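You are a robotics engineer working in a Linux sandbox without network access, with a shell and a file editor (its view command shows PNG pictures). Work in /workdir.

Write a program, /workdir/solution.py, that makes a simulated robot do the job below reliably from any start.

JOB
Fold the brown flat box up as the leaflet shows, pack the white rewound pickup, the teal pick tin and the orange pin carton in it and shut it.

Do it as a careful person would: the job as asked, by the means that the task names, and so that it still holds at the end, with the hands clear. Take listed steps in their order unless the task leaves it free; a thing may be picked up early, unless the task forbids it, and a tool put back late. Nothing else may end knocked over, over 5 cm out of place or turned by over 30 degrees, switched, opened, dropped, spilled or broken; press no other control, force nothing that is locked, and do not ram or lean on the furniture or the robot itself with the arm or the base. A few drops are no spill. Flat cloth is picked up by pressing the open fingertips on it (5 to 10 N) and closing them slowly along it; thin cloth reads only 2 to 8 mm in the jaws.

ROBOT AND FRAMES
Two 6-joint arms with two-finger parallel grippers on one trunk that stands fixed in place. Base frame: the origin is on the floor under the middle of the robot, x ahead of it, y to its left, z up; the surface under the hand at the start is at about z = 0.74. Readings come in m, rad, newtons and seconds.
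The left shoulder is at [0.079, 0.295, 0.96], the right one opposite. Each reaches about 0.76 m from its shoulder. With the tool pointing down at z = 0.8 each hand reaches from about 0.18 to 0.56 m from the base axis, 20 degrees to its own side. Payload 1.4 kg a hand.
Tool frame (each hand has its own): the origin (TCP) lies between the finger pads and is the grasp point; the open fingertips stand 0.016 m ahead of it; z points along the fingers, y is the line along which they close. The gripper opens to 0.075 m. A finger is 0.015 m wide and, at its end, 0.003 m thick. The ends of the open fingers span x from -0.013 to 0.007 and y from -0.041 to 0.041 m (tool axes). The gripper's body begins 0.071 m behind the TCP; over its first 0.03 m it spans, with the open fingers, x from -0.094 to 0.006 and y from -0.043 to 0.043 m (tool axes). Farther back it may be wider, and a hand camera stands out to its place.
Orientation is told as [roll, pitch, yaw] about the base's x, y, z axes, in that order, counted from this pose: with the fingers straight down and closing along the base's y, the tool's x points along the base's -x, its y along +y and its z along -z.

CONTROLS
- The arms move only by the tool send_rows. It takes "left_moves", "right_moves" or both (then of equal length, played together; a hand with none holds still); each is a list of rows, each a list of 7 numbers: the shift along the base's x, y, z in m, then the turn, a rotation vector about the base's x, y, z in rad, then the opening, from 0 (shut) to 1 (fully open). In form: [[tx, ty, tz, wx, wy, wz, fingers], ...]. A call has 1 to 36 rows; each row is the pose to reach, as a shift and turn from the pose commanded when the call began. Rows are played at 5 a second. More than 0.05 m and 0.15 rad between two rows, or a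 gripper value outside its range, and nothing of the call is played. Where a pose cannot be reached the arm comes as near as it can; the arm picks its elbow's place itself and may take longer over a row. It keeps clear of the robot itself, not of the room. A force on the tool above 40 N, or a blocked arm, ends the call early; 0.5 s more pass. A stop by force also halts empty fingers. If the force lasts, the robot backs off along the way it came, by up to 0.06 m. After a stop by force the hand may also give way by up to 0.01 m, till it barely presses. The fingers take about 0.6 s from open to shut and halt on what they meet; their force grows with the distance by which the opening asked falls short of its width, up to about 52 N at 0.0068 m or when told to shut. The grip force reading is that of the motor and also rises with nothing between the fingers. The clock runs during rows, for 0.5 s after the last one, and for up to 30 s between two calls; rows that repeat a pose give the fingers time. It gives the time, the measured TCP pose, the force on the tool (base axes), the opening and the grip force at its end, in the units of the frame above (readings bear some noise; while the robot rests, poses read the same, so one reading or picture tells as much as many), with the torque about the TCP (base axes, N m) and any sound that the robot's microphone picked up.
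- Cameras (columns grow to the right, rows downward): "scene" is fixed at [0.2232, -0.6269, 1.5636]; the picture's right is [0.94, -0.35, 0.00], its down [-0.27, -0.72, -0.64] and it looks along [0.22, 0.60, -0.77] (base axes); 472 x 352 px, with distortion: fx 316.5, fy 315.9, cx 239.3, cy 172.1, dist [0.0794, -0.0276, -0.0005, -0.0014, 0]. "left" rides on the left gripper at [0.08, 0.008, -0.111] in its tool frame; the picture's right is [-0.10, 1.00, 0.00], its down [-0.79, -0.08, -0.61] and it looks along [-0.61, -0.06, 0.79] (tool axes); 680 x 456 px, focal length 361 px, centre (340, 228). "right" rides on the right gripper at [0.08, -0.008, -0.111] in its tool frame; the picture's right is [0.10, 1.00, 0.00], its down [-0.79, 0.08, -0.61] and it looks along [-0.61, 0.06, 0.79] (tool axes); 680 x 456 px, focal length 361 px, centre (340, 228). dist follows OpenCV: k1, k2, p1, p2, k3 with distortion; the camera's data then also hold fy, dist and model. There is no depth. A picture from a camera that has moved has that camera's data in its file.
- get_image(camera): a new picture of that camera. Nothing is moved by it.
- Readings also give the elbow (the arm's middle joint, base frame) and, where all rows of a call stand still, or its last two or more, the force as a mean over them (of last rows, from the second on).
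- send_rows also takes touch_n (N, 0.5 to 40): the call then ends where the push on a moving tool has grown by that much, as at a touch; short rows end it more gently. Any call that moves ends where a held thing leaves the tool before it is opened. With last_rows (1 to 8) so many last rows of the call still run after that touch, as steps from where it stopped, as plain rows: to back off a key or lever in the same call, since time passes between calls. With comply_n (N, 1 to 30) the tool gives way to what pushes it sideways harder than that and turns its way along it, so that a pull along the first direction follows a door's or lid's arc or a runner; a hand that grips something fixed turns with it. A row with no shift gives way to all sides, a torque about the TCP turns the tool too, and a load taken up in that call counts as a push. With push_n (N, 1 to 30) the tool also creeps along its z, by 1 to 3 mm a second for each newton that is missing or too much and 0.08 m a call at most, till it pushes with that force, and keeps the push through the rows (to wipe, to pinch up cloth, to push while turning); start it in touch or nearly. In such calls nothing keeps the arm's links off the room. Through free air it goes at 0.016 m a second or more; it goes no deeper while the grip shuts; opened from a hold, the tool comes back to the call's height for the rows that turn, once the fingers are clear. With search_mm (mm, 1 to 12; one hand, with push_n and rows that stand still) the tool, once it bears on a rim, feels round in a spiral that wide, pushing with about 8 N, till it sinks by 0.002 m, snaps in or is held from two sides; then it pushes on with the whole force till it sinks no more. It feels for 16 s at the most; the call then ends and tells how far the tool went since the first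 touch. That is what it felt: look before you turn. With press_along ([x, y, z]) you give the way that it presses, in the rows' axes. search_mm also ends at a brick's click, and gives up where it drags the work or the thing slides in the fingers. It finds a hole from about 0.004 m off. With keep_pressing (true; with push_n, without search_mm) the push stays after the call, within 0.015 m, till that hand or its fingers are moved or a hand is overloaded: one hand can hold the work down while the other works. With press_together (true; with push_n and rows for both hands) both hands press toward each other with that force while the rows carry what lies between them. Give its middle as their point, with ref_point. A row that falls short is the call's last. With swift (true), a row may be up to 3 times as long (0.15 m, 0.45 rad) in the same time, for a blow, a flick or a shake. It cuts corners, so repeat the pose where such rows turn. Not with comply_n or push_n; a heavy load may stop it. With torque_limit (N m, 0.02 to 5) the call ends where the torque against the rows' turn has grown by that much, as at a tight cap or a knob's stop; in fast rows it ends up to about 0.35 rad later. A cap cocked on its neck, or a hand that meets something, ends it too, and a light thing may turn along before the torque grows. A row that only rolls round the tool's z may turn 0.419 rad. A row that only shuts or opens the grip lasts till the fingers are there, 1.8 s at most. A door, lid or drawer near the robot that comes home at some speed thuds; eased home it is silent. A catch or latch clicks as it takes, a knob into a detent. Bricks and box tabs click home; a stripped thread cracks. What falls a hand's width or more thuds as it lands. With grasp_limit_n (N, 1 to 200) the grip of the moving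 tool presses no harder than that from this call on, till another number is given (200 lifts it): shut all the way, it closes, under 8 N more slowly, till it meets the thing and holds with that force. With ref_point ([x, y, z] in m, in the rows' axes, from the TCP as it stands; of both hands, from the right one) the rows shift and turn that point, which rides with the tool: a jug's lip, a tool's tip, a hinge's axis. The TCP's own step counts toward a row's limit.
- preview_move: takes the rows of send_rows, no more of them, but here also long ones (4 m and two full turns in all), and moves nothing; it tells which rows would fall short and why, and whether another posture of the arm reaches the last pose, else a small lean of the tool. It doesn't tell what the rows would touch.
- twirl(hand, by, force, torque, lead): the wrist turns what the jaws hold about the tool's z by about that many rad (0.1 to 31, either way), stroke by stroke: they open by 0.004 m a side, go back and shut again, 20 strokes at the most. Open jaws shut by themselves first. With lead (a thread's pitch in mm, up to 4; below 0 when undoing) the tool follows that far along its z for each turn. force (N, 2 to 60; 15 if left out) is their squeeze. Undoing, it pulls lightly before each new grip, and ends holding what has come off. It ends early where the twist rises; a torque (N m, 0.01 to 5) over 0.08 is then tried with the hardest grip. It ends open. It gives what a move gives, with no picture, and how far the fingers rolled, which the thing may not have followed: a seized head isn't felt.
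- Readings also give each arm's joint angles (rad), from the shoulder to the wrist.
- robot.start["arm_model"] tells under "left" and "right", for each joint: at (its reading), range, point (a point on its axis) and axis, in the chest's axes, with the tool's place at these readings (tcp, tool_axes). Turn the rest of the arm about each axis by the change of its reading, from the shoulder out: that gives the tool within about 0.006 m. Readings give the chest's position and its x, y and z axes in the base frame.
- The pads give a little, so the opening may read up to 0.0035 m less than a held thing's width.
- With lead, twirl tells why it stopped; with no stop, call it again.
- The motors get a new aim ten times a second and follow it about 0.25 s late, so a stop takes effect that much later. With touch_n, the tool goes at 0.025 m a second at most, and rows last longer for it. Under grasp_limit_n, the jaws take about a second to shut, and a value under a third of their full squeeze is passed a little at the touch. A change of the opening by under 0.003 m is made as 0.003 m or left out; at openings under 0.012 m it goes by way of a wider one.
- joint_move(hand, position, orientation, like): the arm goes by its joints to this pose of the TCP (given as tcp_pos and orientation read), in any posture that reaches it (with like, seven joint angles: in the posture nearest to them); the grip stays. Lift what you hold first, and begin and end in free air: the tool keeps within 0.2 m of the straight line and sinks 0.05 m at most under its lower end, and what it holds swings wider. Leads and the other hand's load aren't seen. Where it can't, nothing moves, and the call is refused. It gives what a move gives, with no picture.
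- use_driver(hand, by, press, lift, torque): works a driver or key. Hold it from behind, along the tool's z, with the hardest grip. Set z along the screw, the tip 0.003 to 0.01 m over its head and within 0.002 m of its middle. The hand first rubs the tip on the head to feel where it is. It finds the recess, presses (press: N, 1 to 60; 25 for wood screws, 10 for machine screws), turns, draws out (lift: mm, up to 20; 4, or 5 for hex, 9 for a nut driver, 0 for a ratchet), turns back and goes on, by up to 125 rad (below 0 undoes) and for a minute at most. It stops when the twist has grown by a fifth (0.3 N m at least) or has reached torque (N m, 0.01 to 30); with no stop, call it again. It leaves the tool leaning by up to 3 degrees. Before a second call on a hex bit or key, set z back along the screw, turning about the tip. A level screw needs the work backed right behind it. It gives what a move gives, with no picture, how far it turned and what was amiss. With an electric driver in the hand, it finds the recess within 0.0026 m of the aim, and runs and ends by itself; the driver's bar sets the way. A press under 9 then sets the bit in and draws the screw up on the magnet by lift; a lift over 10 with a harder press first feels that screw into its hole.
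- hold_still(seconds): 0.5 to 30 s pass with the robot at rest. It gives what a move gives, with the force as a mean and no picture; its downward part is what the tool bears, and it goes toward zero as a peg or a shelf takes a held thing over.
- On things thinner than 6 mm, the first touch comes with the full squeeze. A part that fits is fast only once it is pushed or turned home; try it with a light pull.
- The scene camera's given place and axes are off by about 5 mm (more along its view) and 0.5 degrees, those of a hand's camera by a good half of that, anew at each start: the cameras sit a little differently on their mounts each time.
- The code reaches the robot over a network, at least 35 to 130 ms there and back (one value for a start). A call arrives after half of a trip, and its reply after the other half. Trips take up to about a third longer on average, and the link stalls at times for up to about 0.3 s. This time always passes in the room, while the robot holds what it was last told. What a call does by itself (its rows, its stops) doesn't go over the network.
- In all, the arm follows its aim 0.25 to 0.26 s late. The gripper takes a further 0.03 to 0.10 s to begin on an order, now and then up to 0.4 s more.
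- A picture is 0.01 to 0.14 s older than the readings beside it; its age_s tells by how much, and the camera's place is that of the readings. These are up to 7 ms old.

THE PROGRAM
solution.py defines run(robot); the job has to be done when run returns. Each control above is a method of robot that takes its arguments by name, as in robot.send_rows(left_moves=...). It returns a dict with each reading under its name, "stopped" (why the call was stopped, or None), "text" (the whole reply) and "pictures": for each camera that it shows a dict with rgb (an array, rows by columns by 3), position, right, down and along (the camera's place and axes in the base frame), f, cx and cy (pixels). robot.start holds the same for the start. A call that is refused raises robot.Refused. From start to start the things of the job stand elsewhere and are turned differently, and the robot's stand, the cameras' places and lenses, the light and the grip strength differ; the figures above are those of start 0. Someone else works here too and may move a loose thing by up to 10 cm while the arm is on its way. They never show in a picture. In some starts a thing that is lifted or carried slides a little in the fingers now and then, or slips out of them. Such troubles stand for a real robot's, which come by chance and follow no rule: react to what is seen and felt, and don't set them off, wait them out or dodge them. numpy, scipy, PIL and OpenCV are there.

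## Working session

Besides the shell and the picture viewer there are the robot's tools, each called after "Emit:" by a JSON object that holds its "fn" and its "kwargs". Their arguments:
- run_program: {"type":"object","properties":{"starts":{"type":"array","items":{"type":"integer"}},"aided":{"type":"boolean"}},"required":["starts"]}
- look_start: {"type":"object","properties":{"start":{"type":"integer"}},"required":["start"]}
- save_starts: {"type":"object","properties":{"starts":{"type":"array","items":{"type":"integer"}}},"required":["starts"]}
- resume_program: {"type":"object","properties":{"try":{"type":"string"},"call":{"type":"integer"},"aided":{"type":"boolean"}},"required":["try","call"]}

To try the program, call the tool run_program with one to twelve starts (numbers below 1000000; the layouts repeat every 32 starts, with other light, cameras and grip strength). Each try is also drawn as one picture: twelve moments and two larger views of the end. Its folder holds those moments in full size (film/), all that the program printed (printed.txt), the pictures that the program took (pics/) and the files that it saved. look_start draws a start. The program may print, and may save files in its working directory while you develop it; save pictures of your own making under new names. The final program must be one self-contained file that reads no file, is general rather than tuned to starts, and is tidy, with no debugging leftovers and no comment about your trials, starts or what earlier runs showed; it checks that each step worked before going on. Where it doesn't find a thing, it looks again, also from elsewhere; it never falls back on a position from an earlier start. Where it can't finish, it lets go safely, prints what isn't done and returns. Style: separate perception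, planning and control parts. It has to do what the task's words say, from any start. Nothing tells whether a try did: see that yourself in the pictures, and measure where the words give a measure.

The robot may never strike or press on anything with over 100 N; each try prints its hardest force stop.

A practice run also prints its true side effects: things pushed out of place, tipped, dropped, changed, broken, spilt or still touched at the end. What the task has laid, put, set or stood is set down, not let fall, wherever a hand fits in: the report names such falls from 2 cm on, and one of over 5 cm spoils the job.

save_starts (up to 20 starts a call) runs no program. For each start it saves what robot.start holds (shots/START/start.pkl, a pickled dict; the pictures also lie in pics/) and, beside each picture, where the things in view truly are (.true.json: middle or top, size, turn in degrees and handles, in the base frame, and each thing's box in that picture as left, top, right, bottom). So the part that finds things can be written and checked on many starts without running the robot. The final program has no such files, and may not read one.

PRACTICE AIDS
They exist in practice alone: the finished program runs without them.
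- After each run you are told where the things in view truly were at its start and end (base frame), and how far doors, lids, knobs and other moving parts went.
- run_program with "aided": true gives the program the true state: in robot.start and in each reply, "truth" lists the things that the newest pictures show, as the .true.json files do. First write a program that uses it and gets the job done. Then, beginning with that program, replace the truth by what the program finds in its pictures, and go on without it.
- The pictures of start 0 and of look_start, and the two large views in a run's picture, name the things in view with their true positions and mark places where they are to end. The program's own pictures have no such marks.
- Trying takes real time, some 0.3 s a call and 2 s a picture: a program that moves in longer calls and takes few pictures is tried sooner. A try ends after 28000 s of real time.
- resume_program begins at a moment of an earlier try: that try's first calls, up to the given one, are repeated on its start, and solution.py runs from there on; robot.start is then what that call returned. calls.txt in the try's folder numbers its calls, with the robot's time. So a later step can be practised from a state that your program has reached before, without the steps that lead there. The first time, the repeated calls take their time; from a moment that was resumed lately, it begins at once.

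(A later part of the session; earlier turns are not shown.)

```bash
cd /workdir; cat dev/p4_run.py
```

```text
from p3_job import *  # DEV
# ============================================================================
# The job, step by step
# ============================================================================

ATTEMPTS = 4
SET_TIME = 4.5
FULL_GRIP = 200
ALL_ROUND = np.arange(0, 360, 5)
LATCHED = {"left side": 90, "right side": 90, "left front ear": 90, "right front ear": 90,
           "front": 89.5, "top": 81, "inner": 98}
SPRUNG_OPEN = {"back": 45, "lid": 46}
VIEWS = {"side": (70, 0, 150), "ears": (70, 0, 150), "catch": (70, -60, 165), "roll": (70, -60, 165),
         "wing": (70, 120, 150), "back": (110, 100, 185), "shut": (120, 0, 170)}
FOLDS = {  # step: for each of its folds, the angles that it may have and those at which it is done
    "side": {"{} side": ((0, 120), (78, 112)), "{} front ear": ((-60, 10), (-60, 10)), "{} back ear": ((-60, 10), (-60, 10))},
    "ears": {"{} side": ((60, 112), (82, 112)), "{} front ear": ((-60, 110), (72, 104)), "{} back ear": ((-60, 110), (70, 104))},
    "catch": {"front": ((0, 80), (36, 95))},
    "roll": {"front": ((0, 100), (82, 100)), "top": ((0, 100), (65, 100)), "inner": ((0, 110), (60, 110))},
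    "wing": {"{} wing": ((0, 124), (86, 124))},
    "back": {"back": ((0, 70), (30, 70)), "lid": ((-12, 20), (-20, 32)), "flap": ((0, 100), (52, 100))},
    "shut": {"back": ((20, 92), (80, 100)), "lid": ((-10, 96), (82, 110))},
}


def apart(first, second):
    """How far two poses of the box differ at its ends."""
    return np.linalg.norm(first[:2, 3] - second[:2, 3]) + 0.12 * abs(wrap(yaw_of(first) - yaw_of(second)))


class Job:
    def __init__(self, robot):
        self.rig = Rig(robot)
        self.chains = {hand: arm.chain for hand, arm in self.rig.arms.items()}
        self.box, self.table = None, None
        self.angles, self.last_seen, self.items, self.packed = {}, {}, {}, {}
        self.stages, self.tries = [], Counter()
        self.latched = False

    def note(self, *args):  # DEV
        pass  # DEV

    def ck(self, *args):  # DEV
        pass  # DEV

    def record(self, *args):  # DEV
        pass  # DEV

    @property
    def layout(self):
        return Layout(self.chains, self.table, self.items)

    def own(self, hand):
        """The box's end that lies at a hand's side; and the other way round."""
        return hand if self.box[0, 1] > 0 else OTHER[hand]

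    # ---- Looking

    def survey(self):
        """Finds the blank, and from close views of it how each arm's true pose differs from its readings."""
        rig = self.rig
        shots = [rig.shot_of(camera, picture) for camera, picture in rig.robot.start["pictures"].items()]
        rig.move(**{hand: [parked(hand)] for hand in HANDS}, step=0.045)
        for _ in range(ATTEMPTS):
            fits = self.view_blank(search_box(shots, on_table(0.4, 0.03, 0.0), {}, 0.26, ALL_ROUND, 0.006))
            self.box = calibrate(rig, [fit for fit in fits if fit.share > 0.6 and fit.count > 50])
            print("fits", [(fit.count, round(fit.share, 2)) for fit in fits])  # DEV
            if self.box is not None:
                break
            shots = [rig.look("scene")] + [fit.shot for fit in fits[-6:]]
        else:
            raise GiveUp("the flat box isn't to be found")
        print("box", self.box[:2, 3] / MM, yaw_of(self.box) / DEG)  # DEV
        shots = [fit.shot for fit in fits]
        for shot in shots:
            shot.camera = rig.arms[shot.hand].true_camera(shot)
        for name in ITEMS:
            self.spot(name, shots)
        self.table = Table(shots, self.box, self.items)
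        print("items", {name: (place[:2, 3] / MM).round() for name, place in self.items.items()}, self.table.edge)  # DEV

    def view_blank(self, guess):
        """Fits the flat blank to pictures from several postures of each arm."""
        fits = []
        for hand in HANDS:
            for view in survey_views(self.chains[hand], hand, guess[:2, 3]):
                self.rig.move(**{hand: [view]}, step=0.04, rest=1)
                shot = self.rig.look(hand)
                fit = fit_blank(shot, search_box([shot], guess, {}, 0.05, np.arange(-12, 13, 2)))
                if fit.share < 0.6:
                    fit = max(fit, fit_blank(shot, search_box([shot], guess, {}, 0.14, ALL_ROUND, 0.006)), key=BoxFit.merit)
                if fit.share > 0.8:
                    guess = on_table(*fit.box[:2, 3], yaw_of(fit.box))
                fits.append(fit)
            self.rig.move(**{hand: [parked(hand)]}, step=0.04)
        return fits

    def spot(self, name, shots):
        """Notes where an item lies on the table, if the pictures show it."""
        sightings = [sighting for shot in shots for sighting in sight(shot, name)
                     if np.abs(sighting.pose[:2, 3] - self.box[:2, 3]).max() < 0.42]
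        if sightings:
            self.items[name] = min(sightings, key=lambda sighting: sighting.doubt).pose
        return bool(sightings)

    def inspect(self, hand, step, doubts=None):
        """Looks across the box and reads its pose and its folds anew, from another view if the first is poor."""
        doubts = {name: span for name, span in (doubts or {}).items() if not (self.latched and name in LATCHED)}
        loose = [name for name in self.angles if not (self.latched and name in LATCHED)]
        spot, guesses = np.array(VIEWS[step]), [self.last_seen] + [{**self.angles, **SPRUNG_OPEN}] * ("lid" in doubts)
        for looker, shift in ((hand, (0, 0, 0)), (hand, (40, 0, 60)), (OTHER[hand], (20, 0, 40))):
            if looker != hand:
                self.stand_by(hand)
            view = box_view(self.chains[looker], looker, self.box, spot + shift, OPENING * (step == "shut"))
            self.rig.fly({looker: view}, rest=1, grip=FULL_GRIP)
            shot = self.rig.look(looker)
            fit = read_box(shot, self.box, self.angles, loose, doubts)
            for angles in guesses:
                if fit.share < 0.9 and angles != self.angles:
                    fit = max(fit, read_box(shot, self.box, angles, loose, doubts), key=BoxFit.merit)
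            self.record(step, loose, doubts, fit)  # DEV
            if looker != hand:
                self.stand_by(looker)
            if fit.count >= 40 and fit.share >= 0.55:
                break
        else:
            raise GiveUp("the box isn't to be seen")
        self.box = on_table(*fit.box[:2, 3], yaw_of(fit.box))
        self.angles.update({name: fit.angles[name] / DEG for name in doubts})
        self.last_seen = dict(self.angles)
        for name in list(self.items):
            self.spot(name, [shot])
        return shot

    def doubts(self, hand, step):
        """The folds that a step works on, with the angles that they may have."""
        spans = {name.format(self.own(hand)): span for name, (span, _) in FOLDS[step].items()}
        return {**spans, "lid": (-10, 70)} if step == "back" and self.angles.get("lid", 0) > 20 else spans

    def lacking(self, hand, step):
        """The folds of a step that aren't as they should be."""
        wanted = {name.format(self.own(hand)): span for name, (_, span) in FOLDS[step].items()}
        return [name for name, (low, high) in wanted.items() if not low <= self.angles.get(name, 0) <= high]

    # ---- Getting ready for a step

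    def stand_by(self, *hands):
        self.rig.fly({hand: Way(within_reach(self.chains[hand], ready_way(self.box, hand).pose, parked(hand).pose))
                      for hand in hands})

    def park(self, *hands):
        self.rig.fly({hand: parked(hand) for hand in hands})

    def withdraw(self):
        """Lets go of whatever the hands hold or press, and takes them clear of the box."""
        rig = self.rig
        widths = {hand: min(arm.width + 14 * MM, OPENING) if arm.width > 1.5 * MM else 0.0 for hand, arm in rig.arms.items()}
        rig.move(**{hand: [Way(arm.tool, arm.grip * OPENING)] for hand, arm in rig.arms.items()}, strict=False)
        rig.move(**{hand: [Way(None, widths[hand])] for hand in HANDS}, rest=2, grip=FULL_GRIP, strict=False)
        for hand, arm in rig.arms.items():
            below = TABLE_Z + 0.13 - apply(arm.tool, TIP)[2]
            if below > 0:
                back = backed_off(Way(arm.tool), 25)
                rig.move(**{hand: [back, raised(back, max(below / MM - 20, 0))]}, step=0.015, strict=False)
        self.stand_by(*HANDS)
        rig.settle()

    def sites(self, step, hand):
        print("  eases", step, [(role.site(self.chains, facing(self.box)).ease.tolist(), round(role.costs(self.chains, facing(self.box)[None]).min(), 1)) for role in roles_of(step, hand)])  # DEV
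        return [role.site(self.chains, facing(self.box)) for role in roles_of(step, hand)]

    def arrange(self):
        """Takes the box to where the next stages are within reach, unless it lies well enough."""
        carriers = [hand for hand in HANDS if 70 < self.angles.get(hand + " side", 0) < 115]
        if carriers and self.box[0, 1] < 0.45:
            self.turn_round(OTHER[carriers[0]])
        move = self.layout.best_place(self.box, self.angles, self.stages, carriers) if carriers else None
        if move:
            self.stand_by(*HANDS)
            self.carry(*move)

    def carry(self, goal, hand):
        """Draws the box over the mat by a standing side."""
        rig, grip = self.rig, roles_of("carry", hand)[0]
        print("carry", hand, goal[:2, 3] / MM, yaw_of(goal) / DEG)  # DEV
        self.inspect(hand, "side")
        site = grip.site(self.chains, self.box, goal)
        rig.move(**{hand: [carrying_way(site, hand, height, 40) for height in (110, 70, 22)]})
        rig.move(**{hand: [carrying_way(site, hand, 22, 0)]}, rest=3, grip=25)
        self.note("gripped", hand)  # DEV
        sites = [Site(blend(self.box, goal, share), site.ease) for share in np.linspace(0, 1, 7)]
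        rig.move(**{hand: [carrying_way(site, hand, 27, 0) for site in sites] + [carrying_way(sites[-1], hand, 22, 0)]},
                 step=0.012, swing=0.06, rest=1)
        self.note("drawn", hand)  # DEV
        rig.move(**{hand: [carrying_way(sites[-1], hand, height, 36) for height in (22, 22, 110)]}, grip=FULL_GRIP)
        self.box = goal
        self.stand_by(hand)

    def turn_round(self, hand):
        """Lifts a blank that lies the wrong way round by its standing side, and sets it down with the lid away."""
        rig, side = self.rig, SIDE_OF[hand]
        self.park(OTHER[hand])
        self.inspect(hand, "side")
        self.ck("turn")  # DEV
        first, *sites = self.layout.best_turn(self.box, hand)[1]
        rig.move(**{hand: [lifting_way(first, hand, height, 40) for height in (110, 70, 22)]})
        rig.move(**{hand: [lifting_way(first, hand, 22)]}, rest=3, grip=40)
        self.note("gripped", hand)  # DEV
        held = inverse(lifting_way(first, hand, 22).pose) @ self.box
        try:
            rig.move(**{hand: [lifting_way(site, hand, 27) for site in (first, sites[0])]}, step=0.012, retries=0)
            rig.move(**{hand: [lifting_way(sites[0], hand, 22 + Layout.LIFT, 0, Layout.CANT)]}, step=0.012, swing=0.06, retries=0, rest=2)  # DEV
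            self.note("lifted", hand)  # DEV
            rig.move(**{hand: [lifting_way(site, hand, 22 + Layout.LIFT, 0, Layout.CANT) for site in sites]},
                     step=0.012, swing=0.06, retries=0)
            self.note("turned", hand)  # DEV
            rig.move(**{hand: [lifting_way(sites[-1], hand, 22)]}, step=0.008, retries=0, rest=1)
        finally:
            place = rig.arms[hand].tool @ held
            self.box = on_table(*place[:2, 3], yaw_of(place))
        self.note("down", hand)  # DEV
        rig.move(**{hand: [lifting_way(sites[-1], hand, height, 36) for height in (22, 22, 110)]}, grip=FULL_GRIP)
        self.stand_by(hand)

    def approach(self, step, ends, in_doubt):
        """Sees to it that the box lies where a step can be done, and gives the hand for it, which has had a look."""
        for _ in range(ATTEMPTS):
            self.arrange()
            layout, before = self.layout, self.box
            hand = min(map(self.own, ends), key=lambda hand: layout.step_costs(facing(before)[None], self.stages[0][0], hand)[0])
            self.stand_by(OTHER[hand])
            self.inspect(hand, step, self.doubts(hand, step) if in_doubt else {})
            if apart(before, self.box) < 15 * MM:
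                break
        return hand

    # ---- Folding

    def meet_edge(self, hand, panel, hold):
        """Sets the fingertips on the mat beside a flat panel and slides them against its edge.

        The panel's site takes on the height at which this hand finds the mat. Friction may leave the fingertips
        high on the edge, so they ease off and press down once more before they bite.
        """
        rig, arm = self.rig, self.rig.arms[hand]
        rig.move(**{hand: [panel.sliding(11, 100), panel.sliding(11, 12)], hold.hand: [hold.over(100), hold.over(12)]})
        rig.move(**{hand: [panel.sliding(11, -2, 0, down) for down in (0, 9, 9, 3)], hold.hand: hold.set_down()[2:]}, step=0.008)
        self.note("touch", hand)  # DEV
        height, press = panel.tip(arm)[2], panel.PRESS
        if height > 7:
            raise Setback("the fingertips came down on something")
        if apply(panel.site.box, panel.tip(arm) * MM)[0] > self.table.edge + 4 * MM:
            panel.site, height = panel.site.lifted(height), 0.0
        counter = hold.down(-0.5 * press * panel.inward[:2])
        rig.move(**{hand: [panel.sliding(11, height, 0, 0.15 * press), panel.sliding(5, height, 3, 0.23 * press),
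                           panel.sliding(0, height, press, 0.38 * press)], hold.hand: [hold.down()] * 2 + [counter]}, step=0.005)
        self.note("push", hand)  # DEV
        for down in (0.15 * press, -1, -4):
            if panel.gap(arm) > 3:
                rig.move(**{hand: [panel.sliding(0, height, press, down)]})
                self.note("eased", hand)  # DEV
        if abs(panel.gap(arm)) > 7:
            raise Setback("the fingertips didn't meet the edge")
        rig.move(**{hand: [panel.sliding(0, height, *effort) for effort in ((2, 1), (2, 9), (press, 9), (press, 3))]})
        self.note("bite", hand)  # DEV

    def catch_flap(self, hand, flap):
        """Lifts a flat panel by the friction on its edge. Gives the angle at which it will rest."""
        rig, arm = self.rig, self.rig.arms[hand]
        start, aim = flap.place_of(arm), 0.0
        for _ in range(3):
            short = flap.CATCH - flap.turned(start, arm)
            if short > 2:
                rig.move(**{hand: [flap.caught(start, angle) for angle in steps(aim, aim + short + 3, 6)]}, rest=3)
                aim += short + 3
                self.note(f"caught {aim:.0f} {flap.turned(start, arm):.0f}", hand)  # DEV
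        if not 30 < flap.turned(start, arm) < 80:
            raise Setback("the fingertips lost the edge")
        return 0.47 * flap.turned(start, arm)

    def fold_flap(self, hand, kind):
< truncated lines 282-407 >
...wall."""
        if self.angles.get("lid", 0) > 32:
            self.flatten_lid(hand)
        rig, holder, held = self.rig, OTHER[hand], self.sites("back", hand)[1]
        rig.move(**{holder: [clamp_way(held, holder, 100, 30), clamp_way(held, holder, 16, 30)]})
        rig.move(**{holder: [clamp_way(held, holder, 16, 0)]}, rest=2)
        rig.move(**{holder: [clamp_way(held, holder, 16, 0, 8)]})
        if "back" in self.lacking(hand, "back"):
            self.raise_back(hand, Lid(Site(self.box), hand))
            self.inspect(hand, "back", {"back": FOLDS["back"]["back"][0]})
        if "back" not in self.lacking(hand, "back"):
            self.crease_flap(hand, Lid(Site(self.box), hand))
        rig.move(**{holder: [clamp_way(held, holder, 16, width) for width in (0, 30, 30)] + [clamp_way(held, holder, 100, 30)]})
        self.stand_by(holder)

    def raise_back(self, hand, lid):
        rig, first = self.rig, self.angles.get("back", 0)
        rig.move(**{hand: [raised(lid.by_wing(first, 34), 80), lid.by_wing(first, 34)]})
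        rig.move(**{hand: [lid.by_wing(first, 0)]}, rest=3, grip=14)
        self.note("wing held", hand)  # DEV
        rig.move(**{hand: [lid.by_wing(angle, 0, 3) for angle in steps(first + 6, 102, 6)]})
        self.note("up", hand)  # DEV
        rig.wait(SET_TIME)
        rig.move(**{hand: [lid.by_wing(angle, 0) for angle in steps(95, 62, 8)]})
        rig.move(**{hand: [lid.by_wing(62, 30), lid.by_wing(62, 30), lid.by_wing(62, 30, out=60)]}, grip=FULL_GRIP)
        self.note("let go", hand)  # DEV
        self.angles.update(back=46, lid=0)

    def crease_flap(self, hand, lid, peak=120):
        rig, back, bend = self.rig, self.angles["back"], self.angles.get("lid", 0)
        upright, rest = 90 - back - bend, 0.57 * peak
        rig.move(**{hand: [lid.by_flap(back, bend, upright + 20, 54, 70), lid.by_flap(back, bend, upright, 54, 45),
                           lid.by_flap(back, bend, upright, 54)]})
        rig.move(**{hand: [lid.by_flap(back, bend, upright, 0)]}, rest=3)
        self.note("pinched", hand)  # DEV
        rig.move(**{hand: [lid.by_flap(np.interp(angle, [upright, peak], [back, back - 10]), bend, angle, 0)
                           for angle in steps(upright + 10, peak, 10)]})
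        self.note("peak", hand)  # DEV
        rig.wait(3)
        rig.move(**{hand: [lid.by_flap(back, bend, rest, width) for width in (0, 20, 20)] + [lid.by_flap(back, bend, rest, 20, 60)]})
        self.note("flap", hand)  # DEV
        self.angles.update(back=back - 4, flap=rest)

    # ---- Packing

    def find(self, name):
        """Looks over the table for an item: first where it was last seen, then round that and round the box."""
        last = self.items.get(name, self.box)[:3, 3]
        ring = [(0, 0, 0), (0, 0.1, 0), (0, -0.1, 0), (0.1, 0, 0), (-0.1, 0, 0)]
        points = [last + shift for shift in ring] + [self.box[:3, 3] + 2.4 * np.array(shift) for shift in ring[:4]]
        for point in points:
            hand = min(HANDS, key=lambda hand: np.linalg.norm((point - self.chains[hand].points[0])[:2]))
            self.park(OTHER[hand])
            self.rig.fly({hand: table_view(self.chains[hand], hand, point)}, rest=1)
            shot = self.rig.look(hand)
            if self.spot_in_box(name, shot) or self.spot(name, [shot]):
                return
        raise GiveUp(f"the {name} isn't to be found")

    def spot_in_box(self, name, shot):
        """Notes an item as packed if the picture shows it on the box's floor."""
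        for sighting in sight(shot, name, TABLE_Z + CARD):
            place = inverse(self.box) @ sighting.pose
            if np.all(np.abs(place[:2, 3]) < (0.09, 0.05)):
                print("  in box", name, place[:2, 3] / MM, yaw_of(place) / DEG, sighting.doubt / MM)  # DEV
                self.packed[name] = place
                self.items.pop(name, None)
        return name in self.packed

    def plan_packing(self, name):
        others = {other: place for other, place in self.items.items() if other != name}
        packed = {other: self.box @ place for other, place in self.packed.items()}
        packing = Packing(Layout(self.chains, self.table, others), self.box, self.angles, name, packed)
        return packing, *packing.plan(self.items[name])

    def pack(self, name):
        for attempt in range(ATTEMPTS + 1):
            try:
                if attempt or name not in self.items:
                    self.find(name)
                if name not in self.packed and attempt < ATTEMPTS:
                    self.ck(f"{name}_{attempt}")  # DEV
                    self.pick_and_put(name)
                if name in self.packed:
                    return
            except Setback as trouble:
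                print(f"{name}: {trouble}")
                self.note("setback", *HANDS)  # DEV
                self.withdraw()
        raise GiveUp(f"the {name} can't be packed")

    def pick_and_put(self, name):
        rig = self.rig
        packing, hand, width, pick, put, route = self.plan_packing(name)
        self.park(OTHER[hand])
        self.stand_by(hand)
        view = raised(backed_off(Way(pick), 95), 15).pose
        rig.fly({hand: Way(within_reach(self.chains[hand], view, parked(hand).pose), OPENING)}, rest=1)
        before = self.items[name]
        if not self.spot(name, [rig.look(hand)]) or np.linalg.norm((self.items[name] - before)[:2, 3]) > 25 * MM:
            raise Setback("it isn't where it was")
        print(name, hand, (self.items[name] - before)[:2, 3] / MM)  # DEV
        packing, hand, width, pick, put, route = self.plan_packing(name)
        arm, wide = rig.arms[hand], min(width + packing.PICK_PLAY, OPENING)
        rig.move(**{hand: [raised(Way(pick, wide), 70), raised(Way(pick, wide), 20)]})
        rig.move(**{hand: [Way(pick, wide)]}, step=0.008, rest=1)
        rig.move(**{hand: [Way(pick, 0.0)]}, rest=4, grip=18)
        self.note("picked", hand)  # DEV
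        if not -5 * MM < arm.width - width < 3 * MM:
            raise Setback("the jaws didn't shut on it as they should")
        try:
            rig.move(**{hand: [Way(tool, 0.0) for tool in route]}, retries=0, rest=1)
            self.note("over", hand)  # DEV
            rig.move(**{hand: [raised(Way(put, 0.0), 12)]}, step=0.015, retries=0)
        except Setback:
            self.put_back(hand, name, pick, route)
            raise
        rig.move(**{hand: [Way(put, 0.0, -2 * Z)]}, step=0.006, retries=0, rest=1)
        self.note("put", hand)  # DEV
        loose = Way(put, arm.width + packing.PUT_PLAY + 2 * MM)
        rig.move(**{hand: [loose, loose, loose, raised(loose, 25), raised(loose, 90)]}, step=0.02)
        self.items[name] = packing.slot
        self.spot_in_box(name, self.inspect(hand, "side"))
        self.note("packed", hand)  # DEV

    def put_back(self, hand, name, pick, route):
        """Sets an item that is still in the jaws down where it was. One that has slipped out is looked for below them."""
        rig, arm = self.rig, self.rig.arms[hand]
        rig.wait(1)
        if arm.width < 10 * MM:
            self.items[name] = on_table(*apply(arm.tool, TIP)[:2], 0.0)
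            return
        rig.settle()
        passed = min(range(len(route)), key=lambda index: np.linalg.norm((route[index] - arm.tool)[:2, 3]))
        rig.move(**{hand: [Way(tool, 0.0) for tool in (*route[passed::-1], pick)]}, step=0.015, retries=0, strict=False)

    # ---- Shutting

    def hold_corner(self, hand):
        """The other hand presses on the box's front corner."""
        corner = Hold(self.sites("shut", hand)[1], OTHER[hand], "shut")
        self.rig.move(**{corner.hand: corner.set_down()})
        self.note("held", corner.hand)  # DEV
        if not corner.bears(self.rig.arms[corner.hand]):
            raise Setback("the holding fingers missed the box's corner")
        return corner

    def shut(self, hand):
        rig, lid, corner = self.rig, Lid(Site(self.box), hand), self.hold_corner(hand)
        back, bend, flap = self.angles["back"], self.angles["lid"], self.angles["flap"]
        start = lid.pushed_over(back, bend, flap, gap=14)
        upright = min(bend + (90 - back) * (0.25 if bend < 10 else 0.55), 56)
        rig.move(**{hand: [backed_off(start, 70), start]})
        rig.move(**{hand: [lid.pushed_over(angle, np.interp(angle, [back, 90], [bend, upright]), flap,
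                                           np.interp(angle, [back, 90], [0, 2.3])) for angle in steps(back, 90, 7)],
                    corner.hand: [corner.down(), corner.down(), corner.down((0, 2))]})
        self.note("upright", hand, corner.hand)  # DEV
        rig.move(**{hand: [lid.pushed_over(90, angle, flap, 2.3) for angle in steps(upright, 56, 6)],
                    corner.hand: [corner.down((0, 2))] * 3 + [corner.down()]}, rest=1)
        self.note("over", hand, corner.hand)  # DEV
        self.ck("over")  # DEV
        if not corner.bears(rig.arms[corner.hand]):
            raise Setback("the holding fingers slid off the box's corner")
        self.tuck(hand, lid, corner)
        self.stand_by(corner.hand)
        self.angles.update(back=88, lid=94)

    def flatten_lid(self, hand):
        """Takes the crease out of a lid that has sprung open again, since it would close before the back wall is up."""
        rig, lid, corner = self.rig, Lid(Site(self.box), hand), self.hold_corner(hand)
        back, bend, flap = self.angles["back"], self.angles["lid"], self.angles["flap"]
        start = lid.pushed_back(back, bend, flap, gap=14)
        rig.move(**{hand: [backed_off(start, 60), start]
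                    + [lid.pushed_back(back * share, bend * share, flap, 2) for share in steps(1, 0, 0.1)]
                    + [lid.pushed_back(0, 0, flap, 6)]})
        self.note("flat", hand)  # DEV
        rig.wait(SET_TIME)
        back_up = [lid.pushed_back(angle, angle, flap, gap=angle / 2) for angle in steps(0, 18, 6)]
        rig.move(**{hand: back_up + [backed_off(back_up[-1], 70)]})
        rig.move(**{corner.hand: corner.lift_off(10, 50)})
        self.stand_by(corner.hand)
        self.note("let go", hand)  # DEV
        self.angles.update(back=8, lid=10)
        self.inspect(hand, "back")

    def tuck(self, hand, lid, corner):
        """Bends the flap in with one fingertip till it is over the inside, lowers it there and presses the lid."""
        rig, arm = self.rig, self.rig.arms[hand]
        angle, spot = lid.touched(arm)
        rest, inward = self.angles["flap"], 1.5
        rig.move(**{hand: [lid.tucking(spot, angle, flap, np.interp(flap, [rest, 118], [-1.4, inward]))
                           for flap in steps(rest - 4, 118, 7)]}, step=0.01, grip=20)
        for lid_angle in (angle, 64, 68, 72, 76):
            self.note(f"bent {lid.lag(arm):.1f} {inward:.1f}", hand)  # DEV
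            if lid_angle == 64:
                rig.move(**{corner.hand: corner.lift_off(10, 50)})
            inward = np.clip(inward + 0.2 * lid.lag(arm), -2, 5)
            rig.move(**{hand: [lid.tucking(spot, lid_angle, 118, inward)]})
        self.note(f"dipped {lid.lag(arm):.1f}", hand)  # DEV
        width = arm.grip * OPENING / MM
        rig.move(**{hand: [lid.pressed(spot, lid_angle, tilt, width + wider, (0, -4))
                           for lid_angle, tilt, wider in ((77, 18, 5), (79, 10, 11), (82, 3, 17))]}, step=0.01, swing=0.06)
        self.note("peeled", hand)  # DEV
        rig.move(**{hand: [lid.pressed(spot, 86, -3, 62, (0, -4)), lid.pressed(spot, 90, -7, 62, (0, -10))]}, step=0.01)
        self.note("pressed", hand)  # DEV
        rig.wait(SET_TIME + 1)
        rest = lid.pressed(spot, 90, -7, 62)
        rig.move(**{hand: [rest, raised(rest, 12), raised(rest, 70)]}, step=0.01)
        self.note("shut", hand)  # DEV

    # ---- The whole job

    def begin(self):
        self.survey()
        first = self.own(self.layout.first_hand(self.box))
        self.stages = [(("side",), (first,)), (("side",), (OTHER[first],)),
                       *[(("front ear", "back ear"), (hand,)) for hand in HANDS], (("catch",), HANDS), (("roll",), HANDS),
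                       *[(("wing",), (hand,)) for hand in HANDS], (("back",), HANDS), (("shut",), HANDS)]

    def next_stage(self):
        """Does the first stage that is left and looks whether it worked; if not, it stays first."""
        stage = (first, *_), ends = self.stages[0]
        step = "ears" if first == "front ear" else first
        if self.tries[stage] >= ATTEMPTS:
            raise GiveUp(f"the step '{step}' fails")
        for name in Packing.PLACES if step == "shut" else ():
            if name not in self.packed:
                self.pack(name)
        try:
            hand = self.approach(step, ends, in_doubt=self.tries[stage] > 0)
            if self.tries[stage] == 0 or self.lacking(hand, step):
                if self.undone_before(step):
                    self.stages.insert(0, ((self.undone_before(step),), HANDS))
                    return
                print(step, hand, self.tries[stage])  # DEV
                self.ck(f"{step}{len(self.stages)}_{self.tries[stage]}")  # DEV
                self.ACTIONS[step](self, hand)
                self.inspect(hand, step, self.doubts(hand, step))
            if self.lacking(hand, step):
                print(f"{step}: not yet as it should be: {', '.join(self.lacking(hand, step))}")
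            else:
                self.stages.pop(0)
        except Setback as trouble:
            print(f"{step}: {trouble}")
            self.note("setback", *HANDS)  # DEV
            self.withdraw()
        self.tries[stage] += 1

    def undone_before(self, step):
        """The earlier step that a failed try at this one has undone, if any."""
        front, back, lid = (self.angles.get(name, 0) for name in ("front", "back", "lid"))
        if step == "roll" and front < 28:
            return "catch"
        if step == "shut" and back < 75 and (back < 26 or lid > 32):
            return "back"
        return None

    ACTIONS = {"side": lambda job, hand: job.fold_flap(hand, "side"), "ears": turn_ears, "catch": lift_front,
               "roll": roll_front, "wing": lambda job, hand: job.fold_flap(hand, "wing"), "back": fold_back, "shut": shut}

    def left_to_do(self):
        steps = [steps[0] for steps, _ in self.stages] if self.box is not None else ["all"]
        return ", ".join(steps + [f"pack the {name}" for name in ITEMS if name not in self.packed])

    def finish(self):
        """Takes the hands clear of everything."""
        if self.box is not None:
            self.withdraw()
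        self.rig.move(**{hand: [parked(hand)] for hand in HANDS}, step=0.04, strict=False)


def run(robot):
    job = Job(robot)
    try:
        job.begin()
        while job.stages:
            job.next_stage()
        print("The box is folded, packed and shut.")
    except (GiveUp, Setback, robot.Refused) as trouble:
        print(f"Giving up: {trouble}. Not done: {job.left_to_do()}.")
    job.finish()
```

```bash
cd /workdir; sed -n 280,410p dev/p4_run.py
```

```text
    def fold_flap(self, hand, kind):
        """Creases a flat side or wing far past upright, so that it springs back to upright."""
        site, held, at_edge = self.sites(kind, hand)
        rig, flap, hold, end = self.rig, Flap(site, hand, kind), Hold(held, OTHER[hand], kind), self.own(hand)
        rest = self.angles.get(f"{end} {kind}", 0)
        if rest < 12:
            flat = Flap(at_edge, hand, kind)
            self.meet_edge(hand, flat, hold)
            rest = self.catch_flap(hand, flat)
            flap.site = Site(flat.site.box, site.ease)
            rig.move(**{hand: [flat.sliding(11, 0.6 * flat.depth)]}, step=0.012)
        else:
            rig.move(**{hand: [flap.sliding(11, 100), flap.sliding(11, 40)], hold.hand: hold.set_down()})
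        rig.move(**{hand: flap.hook_and_turn(rest), hold.hand: [hold.down()]}, step=0.012)
        self.note("peak", hand)  # DEV
        rig.wait(SET_TIME)
        rig.move(**{hand: flap.let_back()})
        rig.move(**{hold.hand: [hold.over(2), hold.over(85)]})
        self.stand_by(hold.hand)
        self.angles[f"{end} {kind}"] = 0.58 * flap.peak
        if kind == "side":
            self.angles.update({end + " front ear": -42, end + " back ear": -42})

    def turn_ears(self, hand):
        rig, side, lacking = self.rig, SIDE_OF[hand], self.lacking(hand, "ears")
        if hand + " front ear" in lacking:
            site, held = self.sites("front ear", hand)
            hold, angle = Hold(held, OTHER[hand], "front ear"), self.angles[hand + " front ear"]
            rig.move(**{hand: [site.way((side * 125, -70, 100))], hold.hand: hold.set_down()})
            if angle < 14:
                self.ear_stroke(site, hand, "front first", angle - 12, 72, 10)
            self.ear_stroke(site, hand, "front second", max(angle - 12, 2), 148, 70)
            rig.move(**{hand: [site.way((side * 125, 0, 85))], hold.hand: [hold.over(2), hold.over(70)]})
        site, held = self.sites("back ear", hand)
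        hold = Hold(held, OTHER[hand], "back ear")
        rig.move(**{hand: [site.way((side * 125, 0, 85))], hold.hand: hold.set_down()})
        if hand + " back ear" in lacking:
            self.ear_stroke(site, hand, "back", self.angles[hand + " back ear"] - 12, 143, 60)
        nudge = [site.against(hand + " side", {hand + " side": angle}, (side * 128, 0), 0, (side * 20, 0), push)
                 for angle, push in ((70, 0), (94, 1.5))]
        rig.move(**{hand: [raised(nudge[0], 45), *nudge, nudge[1], nudge[0], raised(nudge[0], 50)]}, step=0.02)
        rig.move(**{hold.hand: [hold.over(2), hold.over(85)]})
        self.stand_by(hold.hand)
        self.angles.update({hand + " side": 90, hand + " front ear": 86, hand + " back ear": 84})

    def ear_stroke(self, site, hand, stroke, first, peak, last):
        start = ear_way(site, hand, stroke, first)
        self.rig.move(**{hand: [raised(start, 50), start] + [ear_way(site, hand, stroke, angle, 1.4)
                                                              for angle in steps(first + 10, peak, 14)]})
        self.note(stroke, hand)  # DEV
        if peak > 90:
            self.rig.wait(SET_TIME - 1)
        back = [ear_way(site, hand, stroke, angle) for angle in steps(peak - 15, last, 20)]
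        self.rig.move(**{hand: back + [raised(back[-1], 50)]})

    def lift_front(self, hand):
        """Raises the front wall, its top and the inner wall as one, so that they stay about half way up."""
        site, held = self.sites("catch", hand)
        rig, arm, front, hold = self.rig, self.rig.arms[hand], Front(site, hand), Hold(held, OTHER[hand], "catch")
        first = self.angles.get("front", 0)
        if first < 7:
            self.meet_edge(hand, front, hold)
            first, up = 0, front.tip(arm)[2]
        else:
            up = -5
            start = front.caught(first, up, 0, 12)
            rig.move(**{hand: [raised(start, 80), start], hold.hand: hold.set_down()})
            rig.move(**{hand: [front.caught(first, up, 0, 2), front.caught(first, up)],
                        hold.hand: [hold.down(-0.5 * front.PRESS * front.inward[:2])]}, step=0.008)
        self.note("hooked", hand)  # DEV
        rig.move(**{hand: [front.caught(angle, up) for angle in (*steps(first, first + 15, 3), *steps(first + 21, 86, 6))]})
        self.note("up", hand)  # DEV
        if abs(front.gap(arm)) > 12:
            raise Setback("the finger lost the inner wall's edge")
        rig.wait(SET_TIME - 1)
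        away = front.caught(48, up, 0, 14)
        rig.move(**{hand: [front.caught(angle, up, 5) for angle in (74, 62, 48)] + [front.caught(48, up, 0), away, raised(away, 70)],
                    hold.hand: [hold.down()]})
        rig.move(**{hold.hand: [hold.over(2), hold.over(90)]})
        self.stand_by(hold.hand)
        self.angles["front"] = 46

    def roll_front(self, hand):
        site, held = self.sites("roll", hand)
        rig, side, front, hold = self.rig, SIDE_OF[hand], Front(site, hand), Hold(held, OTHER[hand], "roll")
        first = min(self.angles["front"] - 6, 40)
        start = front.pushed_up(first)
        rig.move(**{hand: [raised(start, 85), start], hold.hand: hold.set_down()})
        rig.move(**{hand: [front.pushed_up(angle, np.interp(angle, [40, 75], [0, 2.5])) for angle in steps(first + 7, 88, 8)]
                    + [front.rolled(roll, 5) for roll in steps(10, 50, 10)]
                    + [front.rolled(roll, 6, 6) for roll in steps(60, 100, 10)]})
        self.note("rolled", hand)  # DEV
        rig.move(**{hold.hand: [hold.over(2), hold.over(15), hold.over(55, (-side * 20, 14)), hold.over(80, (-side * 90, 24))]})
        rig.move(**{hand: [front.rolled(roll, 7, 2) for roll in steps(110, 130, 10)]})
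        self.note("r130", hand)  # DEV
        self.ck("r130")  # DEV
        self.latch_front(hand, front)
        self.stand_by(hold.hand)
        self.angles.update(LATCHED)

    def latch_front(self, hand, front):
        """The jaws squeeze the tabs over their slots, then ease off while pressing down so that the tabs drop in."""
        rig, arm = self.rig, self.rig.arms[hand]
        rig.move(**{hand: [front.rolled(roll, 2, -2) for roll in steps(140, 160, 10)]})
        height, rig.heard = front.site.tip_of(arm)[2], []
        for _ in range(6):
            rig.move(**{hand: [front.astride(height + 2, 14), front.astride(height + 6, 0)]}, rest=4, grip=FULL_GRIP)
            heard = list(rig.heard); self.note("squeeze", hand); rig.heard = heard  # DEV
            for grip in (22, 15, 10) if arm.width < 10 * MM else ():
                if rig.clicks < 2:
                    rig.move(**{hand: [front.astride(height, 0, 20)]}, rest=3, grip=grip)
                    heard = list(rig.heard); self.note(f"latch {grip}", hand); rig.heard = heard  # DEV
            if rig.clicks >= 2:
                break
        self.latched = rig.clicks >= 2
        rig.move(**{hand: [front.astride(height, 0), front.astride(height, 34), front.astride(height, 34), front.astride(70, 34)]},
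                 grip=FULL_GRIP)
        self.note("front", hand)  # DEV
        if self.latched:
            rig.move(**{hand: [front.on_top(z) for z in (70, 70, 55, 45)] + [front.on_top(46, 22)]}, rest=2)
            self.note("seating", hand)  # DEV
            rig.move(**{hand: [front.on_top(46)]})
        rig.move(**{hand: [front.on_top(100)]})
        self.note("seated", hand)  # DEV

    def fold_back(self, hand):
        """Creases the back wall's foot and the lid's flap, while the other hand holds the front wall."""
        if self.angles.get("lid", 0) > 32:
            self.flatten_lid(hand)
        rig, holder, held = self.rig, OTHER[hand], self.sites("back", hand)[1]
```

```bash
cd /workdir; sed -n 1,330p dev/p3_job.py
```

```text
from p2_ctl import *  # DEV
# ============================================================================
# Planning: hand paths in the box's frame, in mm, degrees and newtons
# ============================================================================

SIDE_OF = {"left": -1, "right": 1}
OTHER = {"left": "right", "right": "left"}
SHUT_FINGERS = finger_edges()
UPRIGHT = 91.0


def cos_sin(degrees):
    return np.cos(degrees * DEG), np.sin(degrees * DEG)


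def parked(hand):
    side = SIDE_OF[hand]
    return Way(hand_pose((0.29, -side * 0.32, 0.94), side * 0.3), 0.0)


def within_reach(chain, view, resort):
    """The pose nearest to a view, on the way to a comfortable one, that the arm reaches."""
    poses = [blend(view, resort, share) for share in np.arange(0, 1.01, 0.05)]
    return poses[int(np.argmax(chain.slack(np.array(poses)) > 0.015))]


def survey_views(chain, hand, centre):
    """Views of the blank and of the table round it, in postures that differ in every joint."""
    out = -SIDE_OF[hand]
    x, y = np.clip(centre[0], 0.35, 0.47), centre[1]
    views = [hand_pose((x - 0.07, y + out * 0.03, 0.92)),
             hand_pose((x - 0.06, y + out * 0.03, 0.87), -out * 0.3, (-0.35, 0)),
             hand_pose((x - 0.04, y - out * 0.04, 0.87), out * 0.7, (0, out * 0.3)),
             hand_pose((x - 0.03, y + out * 0.10, 0.89), -out * 0.9, (0, out * 0.15)),
             hand_pose((x + 0.03, y + out * 0.08, 0.89), -out * 1.5),
             hand_pose((x - 0.10, y + out * 0.19, 0.92), -out * 0.1, (0.3, 0))]
    return [Way(within_reach(chain, view, hand_pose((0.33, out * 0.2, 0.9))), OPENING) for view in views]


def box_view(chain, hand, box, spot, width=0.0):
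    """A view across the box from the hand's own side, with the fingertips at a spot (mm)."""
    out = -SIDE_OF[hand]
    tip = apply(box, np.array(spot) * MM * (-out * np.sign(-box[1, 0]), 1, 1))
    view = hand_pose(tip, wrap(yaw_of(box) + np.pi / 2, np.pi) - out * np.pi / 2)
    return Way(within_reach(chain, view, hand_pose((0.34, out * 0.15, tip[2]), -out * 1.0)), width)


def table_view(chain, hand, point):
    """A view of the table round a point."""
    outward = unit((point - chain.points[0]) * (1, 1, 0))
    view = hand_pose((*(point - 0.015 * outward)[:2], TABLE_Z + 0.18), np.arctan2(outward[1], outward[0]))
    resort = hand_pose((*(chain.points[0] + 0.33 * outward)[:2], TABLE_Z + 0.18), yaw_of(view) + np.pi, -0.2 * outward[:2])
    return Way(within_reach(chain, view, resort), OPENING)


class Site:
    """The box's place, with an extra lean of the hand and a shift toward the lid that ease the reach."""

    def __init__(self, box, ease=(0.0, 0.0, 0.0)):
        self.box, self.ease = box, np.array(ease, float)

    def way(self, tip, heading=0.0, lean=(0.0, 0.0), effort=(0.0, 0.0, 0.0), width=0.0, finger=0.0, tilt=0.0):
        """A waypoint for a fingertip. At heading 0 the fingers' slanted edges face the lid.

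        After its lean, the hand's top is tilted toward the box's front.
        """
        tip = (tip + self.ease[2] * Y) * MM
        hand = about(tip, tilt * DEG * X) @ hand_pose(tip, (heading + 90) * DEG, (self.ease[:2] + lean) * DEG, finger * MM)
        return Way(self.box @ hand, width * MM, self.box[:3, :3] @ np.array(effort, float))

    def lifted(self, height):
        return Site(pose(height * MM * Z) @ self.box, self.ease)

    def tip_of(self, arm, finger=0.0):
        return apply(inverse(self.box) @ arm.tool, TIP + finger * MM * Y) / MM

    def against(self, name, angles, spot, heading=0.0, lean=(0.0, 0.0), push=0.0, gap=0.0):
        """The shut fingers on a panel's outer face, with their tips over a spot of the flat blank."""
        frame = panel_frames({key: angle * DEG for key, angle in angles.items()})[name]
        tip, inward = apply(frame, np.array([*spot, 0.0]) * MM) / MM, frame[:3, 2]
        fingers = apply(self.way(tip, heading, lean).pose, SHUT_FINGERS)
        shift = min(outer_gap(name, self.box @ frame, fingers) / MM, 0.0) - gap
        return self.way(tip + shift * inward, heading, lean, push * inward)


def raised(way, height):
    return Way(pose(height * MM * Z) @ way.pose, way.width, way.effort)


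def steps(first, last, size):
    return np.linspace(first, last, int(round(abs(last - first) / size)) + 1)


class Hold:
    """The other hand's shut fingers, which press the box on the mat and lean away from the working hand."""

    SPOTS = {  # step: spot, force, heading, lean outward and forward
        "side": ((50, 0, 2), 17, 0, (20, 0)),
        "front ear": ((55, 140, 2), 12, 0, (20, -10)),
        "back ear": ((55, -10, 2), 12, 0, (20, 0)),
        "catch": ((30, 2, 2), 17, 30, (28, 0)),
        "roll": ((40, 16, 2), 16, 32, (25, 0)),
        "wing": ((50, 150, 2), 17, 0, (20, -22)),
        "shut": ((84, -49, 47), 14, -56, (37, -10)),
    }

    def __init__(self, site, hand, step):
        (x, y, self.level), self.force, heading, lean = self.SPOTS[step]
        side = SIDE_OF[hand]
        self.site, self.hand, self.spot = site, hand, np.array([side * x, y])
        self.heading, self.lean = side * heading, (side * lean[0], lean[1])

    def over(self, height, shift=(0.0, 0.0)):
        return self.site.way((*(self.spot + shift), height), self.heading, self.lean)

    def down(self, counter=(0.0, 0.0)):
        return self.site.way((*self.spot, self.level), self.heading, self.lean, (*counter, -self.force))

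    def set_down(self):
        """They touch before they press, since the told pose of a pressing hand lies aside of its true one."""
        return [self.over(100), self.over(self.level + 10), self.over(self.level - 2), self.down()]

    def lift_off(self, *outward):
        side = SIDE_OF[self.hand]
        return [self.over(self.level)] + [self.over(self.level + 1.2 * shift, (side * shift, 0)) for shift in outward]

    def bears(self, arm):
        return self.site.tip_of(arm)[2] > self.level - 14


class Flap:
    """A side or a wing that lies flat, to be folded up and over by one hand's shut fingers."""

    KINDS = {  # hinge, depth, the crease's moment, the peak angle, the usual lean
        "side": ((96.5, 0), 43.4, 180, 160, 0),
        "wing": ((92, 166), 35.5, 210, 166, -22),
    }
    PRESS, CATCH = 13.0, 38.0

    def __init__(self, site, hand, kind):
        hinge, self.depth, self.moment, self.peak, lean = self.KINDS[kind]
        self.site, self.lean = site, np.array([0, lean])
        self.hinge, self.inward = np.array([SIDE_OF[hand] * hinge[0], hinge[1], 1.5]), -SIDE_OF[hand] * X

    def way(self, ahead, up, lean=0.0, effort=(0.0, 0.0)):
        return self.site.way(self.hinge + ahead * self.inward + up * Z, 0.0, self.lean - lean * self.inward[:2],
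                             effort[0] * self.inward + effort[1] * Z)

    def tip(self, arm):
        return self.site.tip_of(arm)

    def place_of(self, arm):
        offset = self.tip(arm) - self.hinge
        return offset @ self.inward, offset[2]

    def gap(self, arm):
        """How far the fingertips are short of where they would be if they pressed on the flat panel's edge."""
        return 3.5 - self.depth - self.place_of(arm)[0]

    def sliding(self, gap, up, press=0.0, down=0.0):
        """The upright fingers beside the flat panel's edge."""
        return self.way(3.5 - self.depth - gap, up - 1.5, 0, (press, -down))

    def caught(self, start, angle):
        """The free edge sticks to the fingertips by friction and goes with them along its arc."""
        c, s = cos_sin(angle)
        lift, press = self.moment / self.depth * min(1.0, angle / 20), self.PRESS - 1
        return self.way(start[0] + self.depth * (1 - c), start[1] + self.depth * s, 0,
                        (press * c + lift * s, lift * c - press * s))

    def turned(self, start, arm):
        """The angle by which the fingertips have gone round the hinge."""
        ahead, up = np.subtract(self.place_of(arm), start)
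        return np.arctan2(up, self.depth - ahead) / DEG

    def on_edge(self, angle, share, lean=28.0, above_tip=9.0):
        """The free edge rests on the leaning fingers' face, pressed toward the hinge so that it doesn't slip."""
        (c, s), (lean_c, lean_s) = cos_sin(angle), cos_sin(lean)
        half, lift = 2.5 + 0.16 * above_tip, share * self.moment / self.depth
        press = share * np.interp(angle, [20, 65], [6, 0])
        return self.way(-self.depth * c - 1.5 * s + above_tip * lean_s - half * lean_c,
                        self.depth * s - 1.5 * c - above_tip * lean_c - half * lean_s,
                        lean, (lift * s + press * c, lift * c - press * s))

    def on_face(self, angle, push=0.0):
        """The fingertips push on the outer face."""
        c, s = cos_sin(angle)
        lean, radius = np.interp(angle, [80, 110], [28, 10]), self.depth - 10
        stand_off = 1.5 + 2.5 * abs(cos_sin(angle + lean - 90)[0])
        return self.way(-radius * c - stand_off * s, radius * s - stand_off * c, lean, (push * s, push * c))

    def hook_and_turn(self, rest):
        """Gets under the edge of a panel that rests at an angle, and takes it far past upright.

        The crease resists fully only from about twice that angle on.
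        """
        def share(angle):
            return 0.9 * np.clip((angle - rest) / (0.9 * rest), 0, 1)

        push = 0.7 * self.moment / (self.depth - 10)
        return ([self.sliding(11, 0.6 * self.depth), self.way(-self.depth - 10, 4, 28), self.on_edge(17, 0)]
                + [self.on_edge(angle, share(angle)) for angle in steps(21, 75, 6)]
                + [self.on_face(angle, share(angle) * push) for angle in steps(80, 130, 12)]
                + [self.on_face(angle, np.interp(angle, [130, self.peak], [share(130) * push, 14]))
                   for angle in steps(135, self.peak, 6)])

    def let_back(self):
        return [self.on_face(angle) for angle in steps(self.peak - 10, 70, 20)] + [self.way(-25, 75, 20)]


def ear_way(site, hand, stroke, angle, push=0.0):
    """The shut fingers low on a standing ear, leaning away from it so that they don't tilt the side.

    The wrist can't follow a front ear in one go, so that takes a first and a second stroke.
    """
    side, end = SIDE_OF[hand], stroke.split()[0]
    if end == "back":
        heading, lean = 0.0, (side * np.interp(angle, [60, 120], [24, -4]), 0.0)
    else:
        c, s = cos_sin(max(angle, 0))
        heading = -side * np.clip(angle, 0, 40) if stroke == "front first" else side * min(180 - angle, 130)
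        slope = 20 if stroke == "front first" else np.interp(angle, [2, 20, 50, 90], [35, 30, 18, 14])
        lean = (side * slope * c, -slope * s)
    return site.against(f"{hand} {end} ear", {f"{hand} side": 88, f"{hand} {end} ear": angle},
                        (side * 108, 91 if end == "back" else -92), heading, lean, push)


class Front:
    """The front wall with its top and the inner wall, which are raised together and then rolled in."""

    HINGE, MOMENT, RADIUS = -56.6, 330.0, 75.0
    PRESS, JAWS = 7.0, 72.0

    def __init__(self, site, hand):
        self.site, self.side = site, SIDE_OF[hand]
        self.inward = -self.side * X

    def by_edge(self, angle, gap, up, effort):
        """The pad of the outer finger faces the inner wall's side edge, so much above it.

        The hand is nearly upright for the first bite; after that it is canted so that the other finger stays off the card.
        """
        (c, s), cant = cos_sin(angle), np.interp(angle, [2, 12], [6, 17]) - min(up, 0)
        tip = (self.side * (91.7 + gap - 0.33 * effort[0]), self.HINGE - 6 - self.RADIUS * c + up * s, self.RADIUS * s + up * c)
        return self.site.way(tip, -self.side * (3 + cant * s), (self.side * cant * c, 0),
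                             np.array(effort) * (-self.side, 1, 1), self.JAWS, -self.side * self.JAWS / 2)

    def tip(self, arm):
        return self.site.tip_of(arm, -self.side * self.JAWS / 2)

    def gap(self, arm):
        """How far that pad is short of where it would be if it pressed on the edge."""
        return self.side * self.tip(arm)[0] - 87.0

    def sliding(self, gap, up, press=0.0, down=0.0):
        return raised(self.by_edge(0, gap, 0, (press, 0, -down)), up)

    def caught(self, angle, up, press=PRESS, away=0.0):
        """The edge sticks to the pad and goes with it along its arc."""
        c, s = cos_sin(angle)
        lift = 0.8 * self.MOMENT / self.RADIUS * min(1.0, angle / 14) * (press > 0)
        return self.by_edge(angle, away, up, (press, lift * s, lift * c))

    def behind(self, y, z, effort=(0.0, 0.0), width=0.0):
        """The jaws across the wall, with the tip of the finger that is nearer to the lid at a point."""
        return self.site.way((self.side * 36, y, z), self.side * 90, (self.side * 20, 0), (0, *effort), width,
                             -self.side * width / 2)

    def pushed_up(self, angle, push=0.0):
        c, s = cos_sin(angle)
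        return self.behind(self.HINGE - 91 * c - 1.5 * s - 4.7, 91 * s - 1.5 * c - 12, (push * s, push * c))

    def rolled(self, roll, push, slack=None):
        """A fingertip on the inner wall's face. With slack, the other finger is that far from the front wall."""
        top = min(max(roll / 2, roll - 12), 90)
        frame = panel_frames({"front": 91 * DEG, "top": top * DEG, "inner": (roll - top) * DEG})["inner"]
        _, y, z = apply(frame, np.array([0, -139.5, 0]) * MM) / MM
        y -= 2.5 * np.clip((100 - roll) / 20, 0, 1)
        effort = push * frame[1:3, 2] * (np.clip((90 - roll) / 30, 0, 1), 1)
        return self.behind(y, z, effort, 0.0 if slack is None else max(0.0, y + 58.1 + slack))

    def astride(self, z, width, down_force=0.0):
        return self.behind(-53.2 + width / 2, z, (0, -down_force), width)

    def on_top(self, z, down_force=0.0):
        """The shut fingertips aslant across the finished wall's top."""
        return self.site.way((self.side * 30, -52, z), self.side * 50, (self.side * 8, 0), (0, 0, -down_force))


def clamp_way(site, hand, height, width, down_force=0.0):
    """The jaws across the finished front wall, near the hand's own end of it."""
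    side = SIDE_OF[hand]
    return site.way((side * 62, -53.2, height), side * 90, (side * 28, 0), (0, 0, -down_force), width)


def carrying_way(site, hand, height, width):
    """The jaws across the standing side that is at the hand's own end of the box."""
    return site.way((SIDE_OF[hand] * 96.5, 8, height), width=width)


def lifting_way(site, hand, height, width=0.0, cant=0.0):
    """The same for a box that lies the wrong way round, canted by as much as the crease gives under its weight."""
    return site.way((-SIDE_OF[hand] * 96.5, 8, height), 180, (-SIDE_OF[hand] * cant, 0), width=width)


def facing(box):
    """The box's pose, turned half round if its lid points toward the robot. Floor and sides are alike in both."""
    return box if box[0, 1] > 0 else box @ pose(rotation=turn(np.pi * Z))


def ready_way(box, hand):
    """Beside the box and well above it, from where the hand can go to any step."""
    return Site(facing(box)).way((SIDE_OF[hand] * 190, -20, 125), 0, (SIDE_OF[hand] * 15, -8))


def folded(name, point, **angles):
    """Where a point of the flat blank goes when the given folds are made."""
    return apply(panel_frames({key: angle * DEG for key, angle in angles.items()})[name], np.array(point) * MM) / MM


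def backed_off(way, distance):
    return Way(way.pose @ pose(-distance * MM * Z), way.width, way.effort)


class Lid:
    """The back wall with the lid and its flap."""

    def __init__(self, site, hand):
        self.site, self.side = site, SIDE_OF[hand]
```

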